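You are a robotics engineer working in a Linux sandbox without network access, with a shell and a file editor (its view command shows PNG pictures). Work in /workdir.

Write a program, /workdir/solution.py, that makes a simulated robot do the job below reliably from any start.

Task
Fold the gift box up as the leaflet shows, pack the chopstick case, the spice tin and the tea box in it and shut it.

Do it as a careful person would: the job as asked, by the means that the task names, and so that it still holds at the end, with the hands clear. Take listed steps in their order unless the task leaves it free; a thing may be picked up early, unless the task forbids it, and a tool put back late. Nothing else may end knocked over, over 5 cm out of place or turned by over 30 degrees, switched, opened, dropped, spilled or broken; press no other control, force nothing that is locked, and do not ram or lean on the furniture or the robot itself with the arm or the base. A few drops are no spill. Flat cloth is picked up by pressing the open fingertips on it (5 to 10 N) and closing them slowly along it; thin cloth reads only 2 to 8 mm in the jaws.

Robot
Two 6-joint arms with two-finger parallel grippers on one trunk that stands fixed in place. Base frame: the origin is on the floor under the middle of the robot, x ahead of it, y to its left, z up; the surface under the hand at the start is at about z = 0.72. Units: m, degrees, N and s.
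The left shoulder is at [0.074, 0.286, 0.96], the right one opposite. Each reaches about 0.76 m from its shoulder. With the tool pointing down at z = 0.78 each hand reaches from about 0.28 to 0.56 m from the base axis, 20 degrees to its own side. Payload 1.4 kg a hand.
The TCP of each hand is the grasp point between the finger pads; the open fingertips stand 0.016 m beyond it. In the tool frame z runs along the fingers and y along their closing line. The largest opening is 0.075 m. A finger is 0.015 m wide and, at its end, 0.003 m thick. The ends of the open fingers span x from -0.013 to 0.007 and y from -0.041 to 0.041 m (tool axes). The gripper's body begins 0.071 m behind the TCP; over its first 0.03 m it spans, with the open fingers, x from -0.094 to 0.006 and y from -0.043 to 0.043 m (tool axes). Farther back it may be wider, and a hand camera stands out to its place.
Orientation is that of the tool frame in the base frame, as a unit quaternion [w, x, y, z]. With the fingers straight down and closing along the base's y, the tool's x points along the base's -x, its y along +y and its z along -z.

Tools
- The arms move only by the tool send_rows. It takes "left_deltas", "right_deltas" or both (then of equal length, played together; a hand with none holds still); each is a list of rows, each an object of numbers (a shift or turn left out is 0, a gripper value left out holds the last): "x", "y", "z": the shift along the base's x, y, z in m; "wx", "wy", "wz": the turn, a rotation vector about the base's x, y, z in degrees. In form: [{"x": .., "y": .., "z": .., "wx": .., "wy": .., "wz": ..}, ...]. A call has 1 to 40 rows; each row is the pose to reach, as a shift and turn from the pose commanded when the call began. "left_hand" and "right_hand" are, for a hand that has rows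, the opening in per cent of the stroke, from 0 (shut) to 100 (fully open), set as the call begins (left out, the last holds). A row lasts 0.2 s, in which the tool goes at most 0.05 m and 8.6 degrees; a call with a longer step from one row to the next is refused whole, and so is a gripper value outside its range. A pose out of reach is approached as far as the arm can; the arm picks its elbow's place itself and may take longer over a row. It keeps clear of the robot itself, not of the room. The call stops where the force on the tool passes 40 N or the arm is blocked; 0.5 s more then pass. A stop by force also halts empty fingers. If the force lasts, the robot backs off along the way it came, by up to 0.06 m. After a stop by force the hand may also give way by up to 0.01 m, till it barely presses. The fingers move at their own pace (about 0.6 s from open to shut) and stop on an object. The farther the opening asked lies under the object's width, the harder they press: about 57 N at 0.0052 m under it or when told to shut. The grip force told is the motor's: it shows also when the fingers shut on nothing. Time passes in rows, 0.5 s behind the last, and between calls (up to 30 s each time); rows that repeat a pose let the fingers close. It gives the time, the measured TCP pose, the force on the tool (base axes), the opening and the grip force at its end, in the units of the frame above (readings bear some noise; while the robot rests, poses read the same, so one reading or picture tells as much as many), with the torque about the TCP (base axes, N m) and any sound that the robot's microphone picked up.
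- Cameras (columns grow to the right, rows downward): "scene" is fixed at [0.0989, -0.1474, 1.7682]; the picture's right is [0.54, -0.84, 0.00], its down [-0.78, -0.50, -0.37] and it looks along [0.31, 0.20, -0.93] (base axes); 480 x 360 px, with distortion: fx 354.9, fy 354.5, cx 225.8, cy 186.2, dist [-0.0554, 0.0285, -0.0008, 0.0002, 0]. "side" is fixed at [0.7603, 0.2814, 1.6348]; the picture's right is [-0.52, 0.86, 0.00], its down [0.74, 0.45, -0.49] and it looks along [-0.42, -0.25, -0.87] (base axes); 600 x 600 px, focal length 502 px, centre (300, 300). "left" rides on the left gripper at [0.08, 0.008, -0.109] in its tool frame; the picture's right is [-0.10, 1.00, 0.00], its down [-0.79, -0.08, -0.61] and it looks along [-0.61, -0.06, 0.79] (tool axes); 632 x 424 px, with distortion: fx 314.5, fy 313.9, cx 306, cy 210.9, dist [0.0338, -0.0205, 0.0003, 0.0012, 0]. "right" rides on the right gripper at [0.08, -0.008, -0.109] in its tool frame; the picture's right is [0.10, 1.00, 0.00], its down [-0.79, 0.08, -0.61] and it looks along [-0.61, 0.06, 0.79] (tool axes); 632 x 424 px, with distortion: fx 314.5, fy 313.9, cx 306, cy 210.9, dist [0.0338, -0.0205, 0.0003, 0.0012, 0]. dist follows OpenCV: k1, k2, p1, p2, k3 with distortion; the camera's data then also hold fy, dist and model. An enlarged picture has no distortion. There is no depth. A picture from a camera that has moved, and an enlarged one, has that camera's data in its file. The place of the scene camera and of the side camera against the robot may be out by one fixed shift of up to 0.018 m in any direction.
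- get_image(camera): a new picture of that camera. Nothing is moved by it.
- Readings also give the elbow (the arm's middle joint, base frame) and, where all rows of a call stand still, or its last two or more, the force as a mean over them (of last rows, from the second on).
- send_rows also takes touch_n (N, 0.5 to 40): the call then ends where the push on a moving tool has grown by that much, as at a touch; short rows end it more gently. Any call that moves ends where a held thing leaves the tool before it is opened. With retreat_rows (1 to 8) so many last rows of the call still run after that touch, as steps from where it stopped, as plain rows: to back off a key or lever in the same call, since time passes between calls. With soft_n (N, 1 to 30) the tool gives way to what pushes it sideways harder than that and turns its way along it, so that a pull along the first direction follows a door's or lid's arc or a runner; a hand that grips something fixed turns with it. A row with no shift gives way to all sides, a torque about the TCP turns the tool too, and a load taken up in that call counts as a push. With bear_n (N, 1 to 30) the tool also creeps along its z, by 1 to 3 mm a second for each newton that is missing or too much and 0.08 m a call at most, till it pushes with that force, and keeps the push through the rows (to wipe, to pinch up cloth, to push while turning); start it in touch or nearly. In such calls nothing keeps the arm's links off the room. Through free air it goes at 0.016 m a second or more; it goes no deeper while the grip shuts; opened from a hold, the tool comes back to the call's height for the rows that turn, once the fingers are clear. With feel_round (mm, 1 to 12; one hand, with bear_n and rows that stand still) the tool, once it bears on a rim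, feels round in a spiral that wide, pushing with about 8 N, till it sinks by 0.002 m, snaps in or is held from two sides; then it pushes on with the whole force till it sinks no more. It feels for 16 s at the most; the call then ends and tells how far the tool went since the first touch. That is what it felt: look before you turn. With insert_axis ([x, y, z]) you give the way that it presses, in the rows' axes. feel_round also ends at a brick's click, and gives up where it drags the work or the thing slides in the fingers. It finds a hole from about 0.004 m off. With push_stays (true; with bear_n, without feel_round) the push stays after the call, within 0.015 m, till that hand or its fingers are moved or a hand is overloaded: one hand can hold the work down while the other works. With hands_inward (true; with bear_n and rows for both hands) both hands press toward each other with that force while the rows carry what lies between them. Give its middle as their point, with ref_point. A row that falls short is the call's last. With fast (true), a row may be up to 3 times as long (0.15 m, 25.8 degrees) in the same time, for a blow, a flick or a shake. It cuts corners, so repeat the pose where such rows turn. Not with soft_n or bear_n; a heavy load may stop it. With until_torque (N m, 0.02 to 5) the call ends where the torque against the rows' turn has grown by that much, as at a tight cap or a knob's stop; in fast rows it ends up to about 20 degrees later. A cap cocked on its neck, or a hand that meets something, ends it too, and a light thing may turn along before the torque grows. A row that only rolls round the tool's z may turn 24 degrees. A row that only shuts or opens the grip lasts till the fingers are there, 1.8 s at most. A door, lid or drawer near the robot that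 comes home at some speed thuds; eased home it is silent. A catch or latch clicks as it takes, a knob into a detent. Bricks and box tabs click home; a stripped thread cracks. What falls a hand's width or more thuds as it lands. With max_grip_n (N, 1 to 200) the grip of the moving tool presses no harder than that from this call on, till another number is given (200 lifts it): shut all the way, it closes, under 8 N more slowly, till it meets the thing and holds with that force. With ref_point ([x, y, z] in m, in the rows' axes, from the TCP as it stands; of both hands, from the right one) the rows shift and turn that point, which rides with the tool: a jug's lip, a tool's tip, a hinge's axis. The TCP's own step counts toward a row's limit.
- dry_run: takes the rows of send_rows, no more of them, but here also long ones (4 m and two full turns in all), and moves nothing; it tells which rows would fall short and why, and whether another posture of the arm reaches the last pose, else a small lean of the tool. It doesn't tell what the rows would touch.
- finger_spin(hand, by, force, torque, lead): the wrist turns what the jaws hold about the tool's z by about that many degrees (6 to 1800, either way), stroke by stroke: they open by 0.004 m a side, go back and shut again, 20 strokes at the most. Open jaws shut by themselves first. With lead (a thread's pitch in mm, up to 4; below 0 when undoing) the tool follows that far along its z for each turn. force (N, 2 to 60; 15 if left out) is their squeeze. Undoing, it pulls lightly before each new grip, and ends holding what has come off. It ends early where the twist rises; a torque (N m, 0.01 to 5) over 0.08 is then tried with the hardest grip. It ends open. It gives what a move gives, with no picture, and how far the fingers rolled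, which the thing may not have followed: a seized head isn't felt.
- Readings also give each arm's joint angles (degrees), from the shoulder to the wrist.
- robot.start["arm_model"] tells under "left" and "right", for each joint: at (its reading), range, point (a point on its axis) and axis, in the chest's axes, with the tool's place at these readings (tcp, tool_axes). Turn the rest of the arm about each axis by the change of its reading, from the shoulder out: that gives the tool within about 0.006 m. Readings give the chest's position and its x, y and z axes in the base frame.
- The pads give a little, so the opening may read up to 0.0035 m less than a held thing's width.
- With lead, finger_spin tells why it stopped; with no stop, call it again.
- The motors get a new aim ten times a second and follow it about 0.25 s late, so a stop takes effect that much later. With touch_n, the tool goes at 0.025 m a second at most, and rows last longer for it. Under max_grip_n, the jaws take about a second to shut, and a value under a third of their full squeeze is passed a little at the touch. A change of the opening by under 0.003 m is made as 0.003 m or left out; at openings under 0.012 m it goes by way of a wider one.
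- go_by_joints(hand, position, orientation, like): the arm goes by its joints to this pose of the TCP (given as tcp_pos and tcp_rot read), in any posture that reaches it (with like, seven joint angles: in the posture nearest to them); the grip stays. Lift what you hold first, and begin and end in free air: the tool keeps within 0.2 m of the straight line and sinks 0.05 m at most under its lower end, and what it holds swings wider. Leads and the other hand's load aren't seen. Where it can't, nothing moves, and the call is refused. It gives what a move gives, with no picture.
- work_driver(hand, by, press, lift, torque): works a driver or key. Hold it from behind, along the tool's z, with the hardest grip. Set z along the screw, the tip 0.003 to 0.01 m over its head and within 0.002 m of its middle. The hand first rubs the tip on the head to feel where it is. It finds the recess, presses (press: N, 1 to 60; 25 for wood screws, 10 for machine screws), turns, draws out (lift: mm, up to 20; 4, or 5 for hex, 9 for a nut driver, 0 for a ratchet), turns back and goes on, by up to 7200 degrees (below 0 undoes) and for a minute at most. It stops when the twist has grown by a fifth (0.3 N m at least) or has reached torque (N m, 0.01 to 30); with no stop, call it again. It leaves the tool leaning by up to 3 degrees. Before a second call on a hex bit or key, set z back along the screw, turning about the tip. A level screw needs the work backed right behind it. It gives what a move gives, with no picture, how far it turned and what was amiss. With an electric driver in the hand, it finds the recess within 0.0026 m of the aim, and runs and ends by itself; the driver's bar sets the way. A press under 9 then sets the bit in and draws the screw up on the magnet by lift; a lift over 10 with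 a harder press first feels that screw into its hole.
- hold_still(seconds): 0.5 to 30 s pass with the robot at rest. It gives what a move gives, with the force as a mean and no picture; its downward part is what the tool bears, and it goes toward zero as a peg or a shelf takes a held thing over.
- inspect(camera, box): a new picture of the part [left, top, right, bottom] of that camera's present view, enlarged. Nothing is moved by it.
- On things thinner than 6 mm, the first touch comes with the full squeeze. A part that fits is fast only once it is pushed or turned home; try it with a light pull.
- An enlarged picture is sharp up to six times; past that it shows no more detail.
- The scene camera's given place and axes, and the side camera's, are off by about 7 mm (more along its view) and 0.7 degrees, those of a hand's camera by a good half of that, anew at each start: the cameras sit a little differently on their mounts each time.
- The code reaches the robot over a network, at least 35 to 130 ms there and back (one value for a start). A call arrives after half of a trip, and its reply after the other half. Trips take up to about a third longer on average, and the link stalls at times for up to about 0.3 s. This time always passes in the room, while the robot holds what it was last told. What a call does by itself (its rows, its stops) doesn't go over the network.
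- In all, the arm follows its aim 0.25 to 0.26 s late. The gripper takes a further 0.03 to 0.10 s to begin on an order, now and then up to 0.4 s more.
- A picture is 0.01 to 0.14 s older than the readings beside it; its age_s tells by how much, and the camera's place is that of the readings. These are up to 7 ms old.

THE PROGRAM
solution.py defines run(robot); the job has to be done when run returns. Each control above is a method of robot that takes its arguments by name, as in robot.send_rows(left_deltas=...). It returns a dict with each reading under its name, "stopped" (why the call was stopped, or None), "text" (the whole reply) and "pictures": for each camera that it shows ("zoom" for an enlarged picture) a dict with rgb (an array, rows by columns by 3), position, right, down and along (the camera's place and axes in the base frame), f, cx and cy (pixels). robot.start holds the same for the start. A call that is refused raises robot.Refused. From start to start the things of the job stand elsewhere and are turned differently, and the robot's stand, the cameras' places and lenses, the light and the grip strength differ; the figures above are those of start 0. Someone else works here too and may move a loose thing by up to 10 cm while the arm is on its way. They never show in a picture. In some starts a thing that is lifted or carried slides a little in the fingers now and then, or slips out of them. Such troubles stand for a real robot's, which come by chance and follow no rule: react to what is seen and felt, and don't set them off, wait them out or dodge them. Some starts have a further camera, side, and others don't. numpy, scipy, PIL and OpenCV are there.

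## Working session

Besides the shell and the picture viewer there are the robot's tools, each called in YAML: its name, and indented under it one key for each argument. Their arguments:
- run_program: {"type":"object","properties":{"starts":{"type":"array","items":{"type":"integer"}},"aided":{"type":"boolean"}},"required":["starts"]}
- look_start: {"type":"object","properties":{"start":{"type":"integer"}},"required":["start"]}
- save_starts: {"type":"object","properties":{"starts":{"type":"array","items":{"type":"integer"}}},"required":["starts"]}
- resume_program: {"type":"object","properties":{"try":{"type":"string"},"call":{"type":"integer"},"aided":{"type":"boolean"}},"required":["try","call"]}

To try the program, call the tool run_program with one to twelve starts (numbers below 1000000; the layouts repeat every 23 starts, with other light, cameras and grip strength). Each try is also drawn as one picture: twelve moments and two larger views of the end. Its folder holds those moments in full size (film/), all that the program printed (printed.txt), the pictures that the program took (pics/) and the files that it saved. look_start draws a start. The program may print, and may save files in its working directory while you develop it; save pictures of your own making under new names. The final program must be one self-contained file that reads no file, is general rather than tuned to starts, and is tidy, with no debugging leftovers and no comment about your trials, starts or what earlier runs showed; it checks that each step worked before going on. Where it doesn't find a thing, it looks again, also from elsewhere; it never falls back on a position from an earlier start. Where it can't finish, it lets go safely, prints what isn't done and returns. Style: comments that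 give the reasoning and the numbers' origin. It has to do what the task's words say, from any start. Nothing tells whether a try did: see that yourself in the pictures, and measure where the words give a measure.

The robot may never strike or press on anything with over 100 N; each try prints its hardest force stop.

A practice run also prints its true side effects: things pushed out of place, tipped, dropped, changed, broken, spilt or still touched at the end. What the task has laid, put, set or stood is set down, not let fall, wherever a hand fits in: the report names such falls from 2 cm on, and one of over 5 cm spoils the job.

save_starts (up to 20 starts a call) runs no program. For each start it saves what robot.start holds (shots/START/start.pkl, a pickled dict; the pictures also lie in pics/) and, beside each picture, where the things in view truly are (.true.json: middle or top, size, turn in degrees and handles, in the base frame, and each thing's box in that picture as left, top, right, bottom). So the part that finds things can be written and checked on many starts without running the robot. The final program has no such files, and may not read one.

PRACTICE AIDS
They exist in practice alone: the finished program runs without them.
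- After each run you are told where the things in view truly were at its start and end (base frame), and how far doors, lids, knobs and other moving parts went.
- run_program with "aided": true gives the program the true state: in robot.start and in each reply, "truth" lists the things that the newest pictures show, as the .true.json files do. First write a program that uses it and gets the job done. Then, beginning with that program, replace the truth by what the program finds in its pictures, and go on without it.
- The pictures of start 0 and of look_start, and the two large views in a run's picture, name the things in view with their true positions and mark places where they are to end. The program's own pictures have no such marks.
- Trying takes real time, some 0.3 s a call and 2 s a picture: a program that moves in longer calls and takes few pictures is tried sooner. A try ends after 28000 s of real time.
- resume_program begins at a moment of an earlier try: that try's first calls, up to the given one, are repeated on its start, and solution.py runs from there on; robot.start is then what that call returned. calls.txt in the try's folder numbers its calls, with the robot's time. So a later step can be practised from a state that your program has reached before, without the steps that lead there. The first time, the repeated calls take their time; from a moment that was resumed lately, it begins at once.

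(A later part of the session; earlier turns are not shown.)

```bash
cd /workdir && ls src && wc -l src/*.py
```

```text
a_geometry.py
b
b_shapes.py
c_vision.py
d_arm.py
dbg.py
e_rig.py
ed.py
f
f_goods.py
fake.py
g_job.py
l
mk
off.py
t1.py
t2.py
t3.py
t4.py
t5.py
t6.py
t7.py
x.py
x2.py
   85 src/a_geometry.py
   95 src/b_shapes.py
  208 src/c_vision.py
  145 src/d_arm.py
   97 src/dbg.py
  293 src/e_rig.py
    7 src/ed.py
  142 src/f_goods.py
   14 src/fake.py
  408 src/g_job.py
   20 src/off.py
   12 src/t1.py
   21 src/t2.py
   14 src/t3.py
   18 src/t4.py
   31 src/t5.py
   18 src/t6.py
   11 src/t7.py
   14 src/x.py
   31 src/x2.py
 1684 total
```

```bash
cd /workdir && cat src/g_job.py
```

```text
class Job(Packer):
    def at(self, p, lean, camera, pad=(0,)):
        z = rotm(np.cross(vec(*lean), UP)) @ -UP
        return self.box.T @ pose(mm(*p), axes(z, vec(*camera))) @ pose(-mm(*pad))

    def push(self, *force):
        return self.box.T[:3, :3] @ vec(*force)

    def expect(self, angles):
        self.box = self.box.posed(angles=angles)

    def rise(self, a, z):
        self.move({a: [a.wanted, raised(a.wanted, TABLE + z - a.wanted[2, 3])]})

    def let_go(self, a):
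        self.move({a: a.wanted})
        self.set_jaws(a, .03)
        self.rise(a, .085)

    def withdraw(self):
        for a in self.both:
            if gap(a.wanted, a.park)[0] > .01:
                self.move({a: a.tip})
                if a.load and a.width > a.load.width - .006:
                    self.put(a, a.source, .025)
                a.load = None
                self.set_jaws(a, a.width + .012)
                with contextlib.suppress(Failed):
                    self.move({a: raised(a.wanted, .03) @ pose(-.03 * UP)}, .08)
        self.park()

    def attempt(self, step, *arguments):
        for tries_left in 3, 2, 1, 0:
            try:
                return step(*arguments)
            except Failed as reason:
                print(f'{step.__name__}: {reason}')
                self.withdraw()
                if not tries_left or step.__name__ in ('side', 'shut', 'walls'):
                    raise
                if self.box.T is not None:
                    self.study({})

    def survey(self):
        self.find_blank()
        for name in GOODS:
            with contextlib.suppress(Failed):
                self.find(name)
        for a in self.both:
            self.calibrate(a)

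    def presser(self, a, p):
        return pose(p, axes(.3 * (unit(a.outward(p)) + (0, a.s, 0)) - UP, vec(0, -a.s)))

    def drag(self):
        self.clear()
        s = np.sign(self.box.T[1, 1])
        goal, flat = pose(self.site + mm(0, -35 * s), axes(UP, vec(s))), self.box.posed(np.eye(4))
        spots = table_grid(mm(0, 80, 2), (.2, .18), .02).reshape(-1, 3)
        for angle in range(0, 360, 45):
            spots = spots[abs(flat.hit(UP, spots + .013 * vec(*cos_sin(angle)) - UP) - 1) < .002]
        for _ in range(8):
            self.locate()
            start = self.box.T
            if np.less(gap(start, goal), (.015, 5)).all():
                return
            here, there = (apply(T, mm(0, 45)) for T in (start, goal))
            for share in 1, .75, .5, .3, 0:
                tracks = np.array([apply(pose((there - here) * t) @ turn(here, rotv(goal @ inv(start)), share * t)
                                         @ start, spots) for t in np.linspace(0, 1, 7)])
                room = {}
                for a in self.both:
                    out = a.outward(tracks)
                    room[a] = np.min([.24 - out[..., 1] * a.s, out[..., 0] - .19, .5 - norm(out, axis=2),
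                                      tracks[..., 0] - self.bounds[0] - .03], (0, 1))
                if min(map(max, room.values())) > 0:
                    break
            paths = {}
            for a in self.both:
                track = tracks[:, room[a].argmax()]
                poses = [self.presser(a, p) for p in track]
                ways = np.gradient(track, axis=0)
                forces = 8 * (.45 * ways / (norm(ways, axis=1, keepdims=True) + 3e-4) - UP)
                paths[a] = [(poses[0], -8 * UP), *zip(poses, forces), (poses[-1], -8 * UP), poses[-1],
                            raised(poses[-1], .04)]
                self.reach(a, raised(poses[0], .02), 0)
            log('drag', rotv(goal @ inv(start))[2], share, *[spots[r.argmax()][:2] * 1e3 for r in room.values()])
            self.recheck()
            self.move({a: path[0][0] for a, path in paths.items()}, .04, rest=0)
            self.move(paths, .08)
            self.box = self.box.posed(pose(there - here) @ turn(here, rotv(goal @ inv(start)), share) @ start)
        raise Failed('the flat box does not follow the hands')

    def raise_edge(self, lifter, x, hinge, length, hold):
        holder, out, camera = self.arm[-lifter.s], vec(0, np.sign(hinge)), vec(-np.sign(self.box.T[1, 1]))

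        def finger(r, z):
            return self.at(vec(x, hinge, z) + (r + 3) * out, 10 * out - 6 * camera, camera - .1 * out, (4,))

        def held(shift, z):
            return self.at(vec(x, hold, z) + shift * out, 40 * out, camera)

        def force(outward, up):
            return self.push(*outward * out + up * UP)

        for press in 14, 16, 12, 16, 14, 16:
            self.reach(holder, held(0, 15), 0)
            self.reach(lifter, finger(length + 5, 20), 0)
            self.recheck()
            foot = finger(length + 5, 0)
            self.move({holder: [held(0, 2), (held(0, 2), force(0, -7))], lifter: [foot, (foot, force(0, -8))]}, .03)
            self.move({holder: (held(8, 2), force(7, -9))}, .015)
            self.move({holder: (held(5, 2), force(8, -20)), lifter: (foot, force(-press, -8))})
            crease = lifter.tip[:3, 3] - force(length, 0) / 1e3
            self.move({lifter: [(finger(length * c + 4, length * n + 1), force(-press * c, 2 - press * n))
                                for c, n in map(cos_sin, range(0, 56, 11))]}, .03)
            short = length - 1e3 * norm(lifter.tip[:3, 3] - crease)
            say(self, 'lifted %.0f' % short)
            self.move({holder: (held(5, 2), force(0, -10)), lifter: [lifter.wanted, finger(length + 15, length)]}, .06)
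            self.rise(holder, .02)
            if short < 7:
                return
        raise Failed('the edge slips off the finger')

    def edges(self):
        self.drag()
        s = np.sign(self.box.T[1, 1])
        if self.box.angle['tuck flap'] < 10:
            self.raise_edge(self.arm[-s], 0, 227.6, 55.2, 143)
            self.expect({'tuck flap': 20})
        self.raise_edge(self.arm[s], 28 * s, -56, 61.6, 29)
        self.expect({'front wall': 20})

    def walls(self):
        s = np.sign(self.box.T[1, 1])
        front, back = self.arm[s], self.arm[-s]

        def finger(y, z, lean):
            return self.at((20 * s, y, z), (0, lean), (-s,), (-2,))

        def behind(w, r, angle, lean=45):
            c, n = cos_sin(angle)
            return finger(w * (56 + r * c + 4 * n), r * n - 4 * c, -w * np.interp(angle, (95, 130), (lean, 36)))

        self.reach(back, finger(29, 15, -40), 0)
        self.reach(front, finger(-140, 40, 45), 0)
        self.recheck()
        self.move({back: [finger(29, 2, -40), (finger(29, 2, -40), -10 * UP)]}, .03)
        self.move({front: [behind(-1, 80, 8), behind(-1, 52, 12)] + [behind(-1, 50, d) for d in range(25, 146, 20)]
                   + [(behind(-1, 50, 145), -7 * UP)]}, .08)
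        self.move({back: [back.wanted, raised(back.wanted, .07), finger(310, 50, -45)]})
        self.move({back: [behind(1, 250, 2.6), behind(1, 204, 3), behind(1, 200, 15)]}, .08)
        self.move({back: [behind(1, 200, d) for d in range(30, 121, 15)]}, .12, rest=12)
        say(self, 'arc')
        self.move({back: [behind(1, 200, d) for d in range(105, 44, -15)] + [behind(1, 130, 25, 66)]})
        self.move({back: behind(1, 50, 42, 66)}, .08)
        say(self, 'low')
        self.move({back: [behind(1, 50, 55, 55)] + [(behind(1, 50, d), self.push(0, *cos_sin(d + 90)) * 3)
                                                    for d in range(70, 146, 15)] + [(behind(1, 50, 145), -7 * UP)],
                   front: [(front.wanted, self.push(0, force, -7)) for force in (0, 2, 3, 3, 3, 2, 1, 0)]}, .06)
        say(self, 'over')
        self.call('hold_still', seconds=12)
        for a, w, y in (back, 1, 180), (front, -1, -110):
            self.move({a: [behind(w, 50, d) for d in range(145, 84, -15)] + [finger(y, 65, -45 * w)]}, .08)
        self.expect({'front wall': 88, 'back wall': 78, 'lid': -4})
        self.study({'front wall': 10, 'back wall': 10, 'lid': 5, 'tuck flap': 10})

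    @property
    def stand(self):
        return pose((max(self.bounds[0] + .08, self.home[0] + .405), *self.site[1:]), rotm(-90 * UP))

    def shift(self):
        goal = self.stand
        for _ in range(5):
            if np.less(gap(self.box.T, goal), (.015, 4)).all():
                return
            options, start = [], self.box.T
            for a in self.both:
                clearance = self.gauge(a, 0)
                for side in -1, 1:
                    grip, track = inv(start) @ self.at((25 * side, -56, 42), (0,), (side,)), []
                    for t in np.linspace(0, 1, 11):
                        B = blend(start, goal, t)
                        if (a.room(B @ grip) < 8 or a.outward(B[:3, 3]) @ B[:3, 1] < 0
                                or clearance(a.solve(B @ grip)[0])[2] < 0):
                            break
                        track.append(B @ grip)
                        options.append((len(track), -abs(a.solve(track[0])[0] - a.q).max(), a, track, grip))
            *_, a, track, grip = max(options, key=lambda option: option[:2])
            self.park(self.arm[-a.s])
            self.reach(a, raised(track[0], .045), .045)
            self.recheck()
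            self.move({a: track[0]}, .08)
            self.grip(a, 12)
            self.move({a: track}, .1, 30)
            say(self, 'shifted %s %d' % (a.hand, len(track)))
            self.let_go(a)
            self.box = self.box.posed(track[-1] @ inv(grip))
            self.study({'front wall': 5, 'back wall': 5, 'lid': 3, 'tuck flap': 5})
        raise Failed('the box does not follow the hand')

    def pinch_over(self, a, panel, hinge, attitude, fold=165):
        frame = self.box.frames()[panel]

        def behind(angle, width, r=35, force=0):
            c, n = cos_sin(angle)
            p = mm(*hinge) + mm(a.s * (r * c + 2 * n), 0, r * n - 2 * c - width / 2)
            return frame @ pose(p, attitude), force * frame[:3, :3] @ (-a.s * n, 0, max(c, 0))

        self.reach(a, behind(-22, 42, 70)[0], .042)
        self.move({a: [behind(-32, 42, 44), behind(0, 42, 38)]
                   + [behind(angle, 42, force=2) for angle in (25, 50, 75, 95, 115)]}, .06)
        say(self, 'round', at=(0, .05, .08))
        self.confirm(a, 12)
        for angle in 132, 148, fold:
            width = 35 * cos_sin(angle)[1] + 2
            self.move({a: behind(angle, width, force=2)}, .08, jaws={a: width / 1e3}, squeeze=200,
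                      rest=10 * (angle == fold))
        say(self, 'pinch', at=(0, .05, .08))
        self.move({a: behind(140, 28)}, .1, jaws={a: .028}, rest=0)
        self.move({a: [behind(115, 45), behind(90, 45), behind(50, 45, 50)]}, .08, jaws={a: .045})

    def back_ear(self, a):
        s, wall = a.s, self.box.frames()['back wall']

        def behind(angle, r=35):
            (c, n), t = cos_sin(angle), np.interp(angle, (40, 160), (0, 1))
            way = vec(*cos_sin(20 * t)) * (-s, 1, 0)
            return pose(apply(wall, mm(s * (88.4 + r * c + 4 * n), 90 - 18 * t, r * n - 5 * c - 3)),
                        rotm(self.push(10)) @ self.at((0,), (57 - 9 * t) * way, -way)[:3, :3])

        back = pose(self.push(0, .025))
        self.reach(a, back @ behind(0, 75), 0)
        self.move({a: [back @ behind(0, 41), behind(0, 39)] + [behind(d) for d in range(20, 161, 20)]}, .08, rest=15)
        say(self, 'ear')
        self.move({a: [behind(135), behind(110), behind(85), behind(30, 90)]}, .08)

    def ears(self, s):
        a, holder = self.arm[s], self.arm[-s]

        def inside(y, z):
            return self.astride((-35 * s, y, z), 36)

        self.shift()
        self.reach(holder, inside(10, 75), .054)
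        self.recheck()
        self.move({holder: [inside(10, 75), inside(10, 14)]})
        self.move({holder: [inside(-10, 9), inside(-12, 4), (inside(-12, 4), -20 * UP)]}, .03)
        self.locate()
        self.back_ear(a)
        self.expect({f'{SIDE[s]} back ear': 88})
        self.pinch_over(a, 'front wall', (88.4 * s, -87), axes((-.8 * s, .6, 0), vec(0, 1)))
        self.expect({f'{SIDE[s]} front ear': 90})
        self.rise(holder, .075)
        ears = [f'{SIDE[s]} {end} ear' for end in END.values()]
        self.measure(a, (70 * s, 0, 50), *([{ear: angle} for angle in range(-10, 121, 5)] for ear in ears))

    def astride(self, p, pitch, lean=0):
        return self.at(p, (lean,), (0, -1)) @ turn(vec(0), vec(0, 1), -pitch)

    def clamp(self, s):
        a, holder = self.arm[s], self.arm[-s]

        def end(z):
            return self.astride((-88.4 * s, 10, z), 36)

        def prod(x, y, z):
            return self.at((x * s, y, z), (-55 * s,), (s,))

        self.shift()
        self.reach(holder, end(78), .04)
        self.recheck()
        self.move({holder: [end(78), end(14)]}, .1)
        self.move({holder: [end(5), (end(3), -10 * UP)]}, .03, jaws={holder: .025})
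        if self.box.angle[f'{SIDE[-s]} inner wall'] > 80:
            self.move({holder: end(7)})
            return self.grip(holder, 45)
        self.reach(a, prod(66, -95, 40), 0)
        self.move({a: [prod(66, -60, 40), prod(66, -85, 40)]}, .05)
        self.reach(a, prod(116, 145, 100))
        self.move({a: prod(116, 88, 100)}, .06)
        self.move({holder: end(7)})
        self.grip(holder, 45)
        self.move({a: [prod(116, 105, 100), prod(160, 105, 100)]})
        self.expect({'front wall': 87, 'back wall': 87})
        say(self, 'clamped')

    def side(self, s):
        a, holder = self.arm[s], self.arm[-s]

        def finger(x, z, lean, width=0):
            return self.astride((x * s, -3, z), 34, -lean * s) @ pose(mm(0, -s * width / 2))

        def behind(r, angle, width=0):
            c, n = cos_sin(angle)
            return finger(90.7 + r * c + 4 * n, r * n - 4 * c, 45, width)

        def over(angle, width, lean):
            (c, n), r = cos_sin(angle), np.interp(angle, (60, 180), (26, 42))
            return (finger(89 - r * n + 3 * c, 63 + r * c + 2 * n, lean, width),
                    90 / r * self.push(-s * max(c, 0), 0, -n))

        def jaws(x, z, lean):
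            return self.astride((x * s, 10, z), 38, lean * s)

        self.clamp(s)
        self.locate()
        self.reach(a, behind(155, 8), 0)
        level = holder.wanted
        self.move({holder: (turn(apply(self.box.T, mm(-91 * s)), self.box.T[:3, 1], -8 * s) @ level, -4 * UP)}, spin=10)
        self.move({a: behind(113, 8)}, .06)
        self.move({holder: (level, -12 * UP), a: behind(113, 12)}, spin=10)
        self.move({a: [behind(113, 20), behind(113, 30), behind(113, 40)]}, .06)
        self.move({a: behind(113, 45, 42)}, jaws={a: .042}, squeeze=200, rest=2)
        say(self, 'under')
        self.move({a: [behind(*m, 42) for m in ((108, 60), (94, 75), (88, 85), (88, 93))]}, .08)
        say(self, 'up')
        self.move({a: [over(25, 42, 45), over(45, 42, 45), over(65, 42, 42), over(80, 42, 31)]}, .05)
        say(self, 'open')
        self.confirm(a, 15)
        self.move({a: [over(98, 42, 21), over(115, 42, 14)]}, .05)
        self.confirm(a, 15)
        self.move({a: over(135, 36, 0)}, .08, jaws={a: .036})
        say(self, 'in')
        self.confirm(a, 12)
        self.move({a: jaws(70, 14, 4)}, .05, jaws={a: .044})
        self.confirm(a, 12)
        self.move({a: jaws(78, 10, 6)}, .03, jaws={a: .027})
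        self.heard.clear()
        self.move({a: jaws(89, 12, 6)}, .03, jaws={a: 0}, squeeze=30, rest=6)
        say(self, 'shut')
        self.confirm(a, 12)
        self.expect({f'{SIDE[s]} {part}': 90 for part in ('outer wall', 'wall top', 'inner wall')})
        self.let_go(holder)
        self.park(holder)
        T, axis = self.astride((88.4 * s, 12, 8), 38), self.push(0, -s)
        for lean in 9, 12, 15, 18:
            if self.heard.count('click') < 2:
                self.move({a: (turn(apply(self.box.T, mm(85 * s, 0, 35)), axis, lean) @ T, -15 * UP, 1.4 * axis)},
                          spin=15, squeeze=25, rest=3)
                say(self, 'pry')
        self.move({a: [(T, -15 * UP), T]}, spin=15)
        if self.heard.count('click') < 2:
            raise Failed('the tabs have not clicked')
        self.expect(dict.fromkeys(('front wall', 'back wall', *(f'{SIDE[s]} {end} ear' for end in END.values())), 90))
        with contextlib.suppress(Failed):
            self.locate({'lid': 5, 'tuck flap': 5})
            self.move({a: self.stand @ inv(self.box.T) @ a.tip}, .05)
        self.let_go(a)
        self.study({'lid': 5, 'tuck flap': 5})

    def wing(self, s):
        a, holder = self.arm[s], self.arm[-s]

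        def grip(back=0):
            return (self.box.frames()['tuck flap'] @ pose(mm(-52 * s, 262, .8), axes((.87 * s, -.5, 0), vec(0, 1)))
                    @ pose(-back * UP))

        self.shift()
        self.reach(holder, grip(.05), .05)
        self.recheck()
        self.move({holder: [grip(.05), grip()]}, .08)
        self.grip(holder, 20)
        self.move({holder: (grip(), -8 * UP)})
        self.pinch_over(a, 'lid', (82.6 * s, 178), axes((-.94 * s, -.34, 0), vec(0, -1)))
        self.expect({f'{SIDE[s]} lid wing': 90})
        self.move({holder: holder.wanted})
        self.set_jaws(holder, .04)
        self.move({holder: grip(.05)}, .1)
        self.measure(a, (70 * s, 30, 120), [{f'{SIDE[s]} lid wing': angle} for angle in range(-10, 121, 5)])

    def shut(self):
        a = self.arm[1]
        lid0, tuck0 = self.box.angle['lid'], self.box.angle['tuck flap']

        def touch(panel, r, lid, tuck, pitch, pad, force):
            R = rotm(pitch * self.box.T[:3, 0]) @ self.at((0,), (-25,), (1,))[:3, :3]
            p = apply(self.box.posed(angles={'lid': lid, 'tuck flap': tuck}).frames()[panel], mm(0, 227.6 + r))
            return pose(p, R) @ pose(-mm(*pad)), -force * UP

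        def edge(lid, tuck, force):
            return touch('tuck flap', 55, lid0 + lid, max(tuck, tuck0), 52, (-5, 34.5, -17), force)

        def face(lid, tuck, pitch, width, force):
            return touch('tuck flap', 35, lid, tuck, pitch, (2, width / 2 + 1), force)

        def top(lid, pitch, width, force):
            return touch('lid', -35, lid, 0, pitch, (2, -width / 2), force)

        self.shift()
        self.reach(a, raised(edge(0, 0, 0)[0], .02), .056)
        self.recheck()
        for width, path in (
                (56, [edge(0, 0, 0), edge(2, tuck0 + 5, 1), edge(4, 40, 2), edge(6, 52, 2.5), edge(7, 62, 2.5)]),
                (56, [face(lid0 + 8, 75, 42, 56, 2), face(lid0 + 10, 90, 28, 56, 1.5),
                      face(lid0 + 13, 102, 14, 56, 1.5), face(10, 112, 0, 56, 1.5), face(20, 112, 0, 56, 1.5)]),
                (46, [face(25, 112, 0, 46, 1.5)]),
                (37, [face(30, 114, 0, 37, 1.5)] + [face(lid, 114, lid - 33, 37, 1) for lid in (35, 45, 54)]),
                (37, [face(lid, 114, lid - 33, 37, 1) for lid in (60, 67)] + [top(70, 20, 37, 2), top(74, 0, 37, 2)]),
                (48, [top(80, 0, 48, 3), top(86, 0, 48, 4), top(92, 0, 48, 6)])):
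            self.move({a: path}, .04, 20, jaws={a: width / 1e3}, squeeze=200)
            say(self, 'shut', at=(0, 0, .1), cam='side', size=.34)
        self.call('hold_still', seconds=6)
        self.move({a: [a.wanted, raised(a.wanted, .05)]}, .05)
        self.expect({'lid': 90, 'tuck flap': 90})
        self.study({'lid': 5})
```

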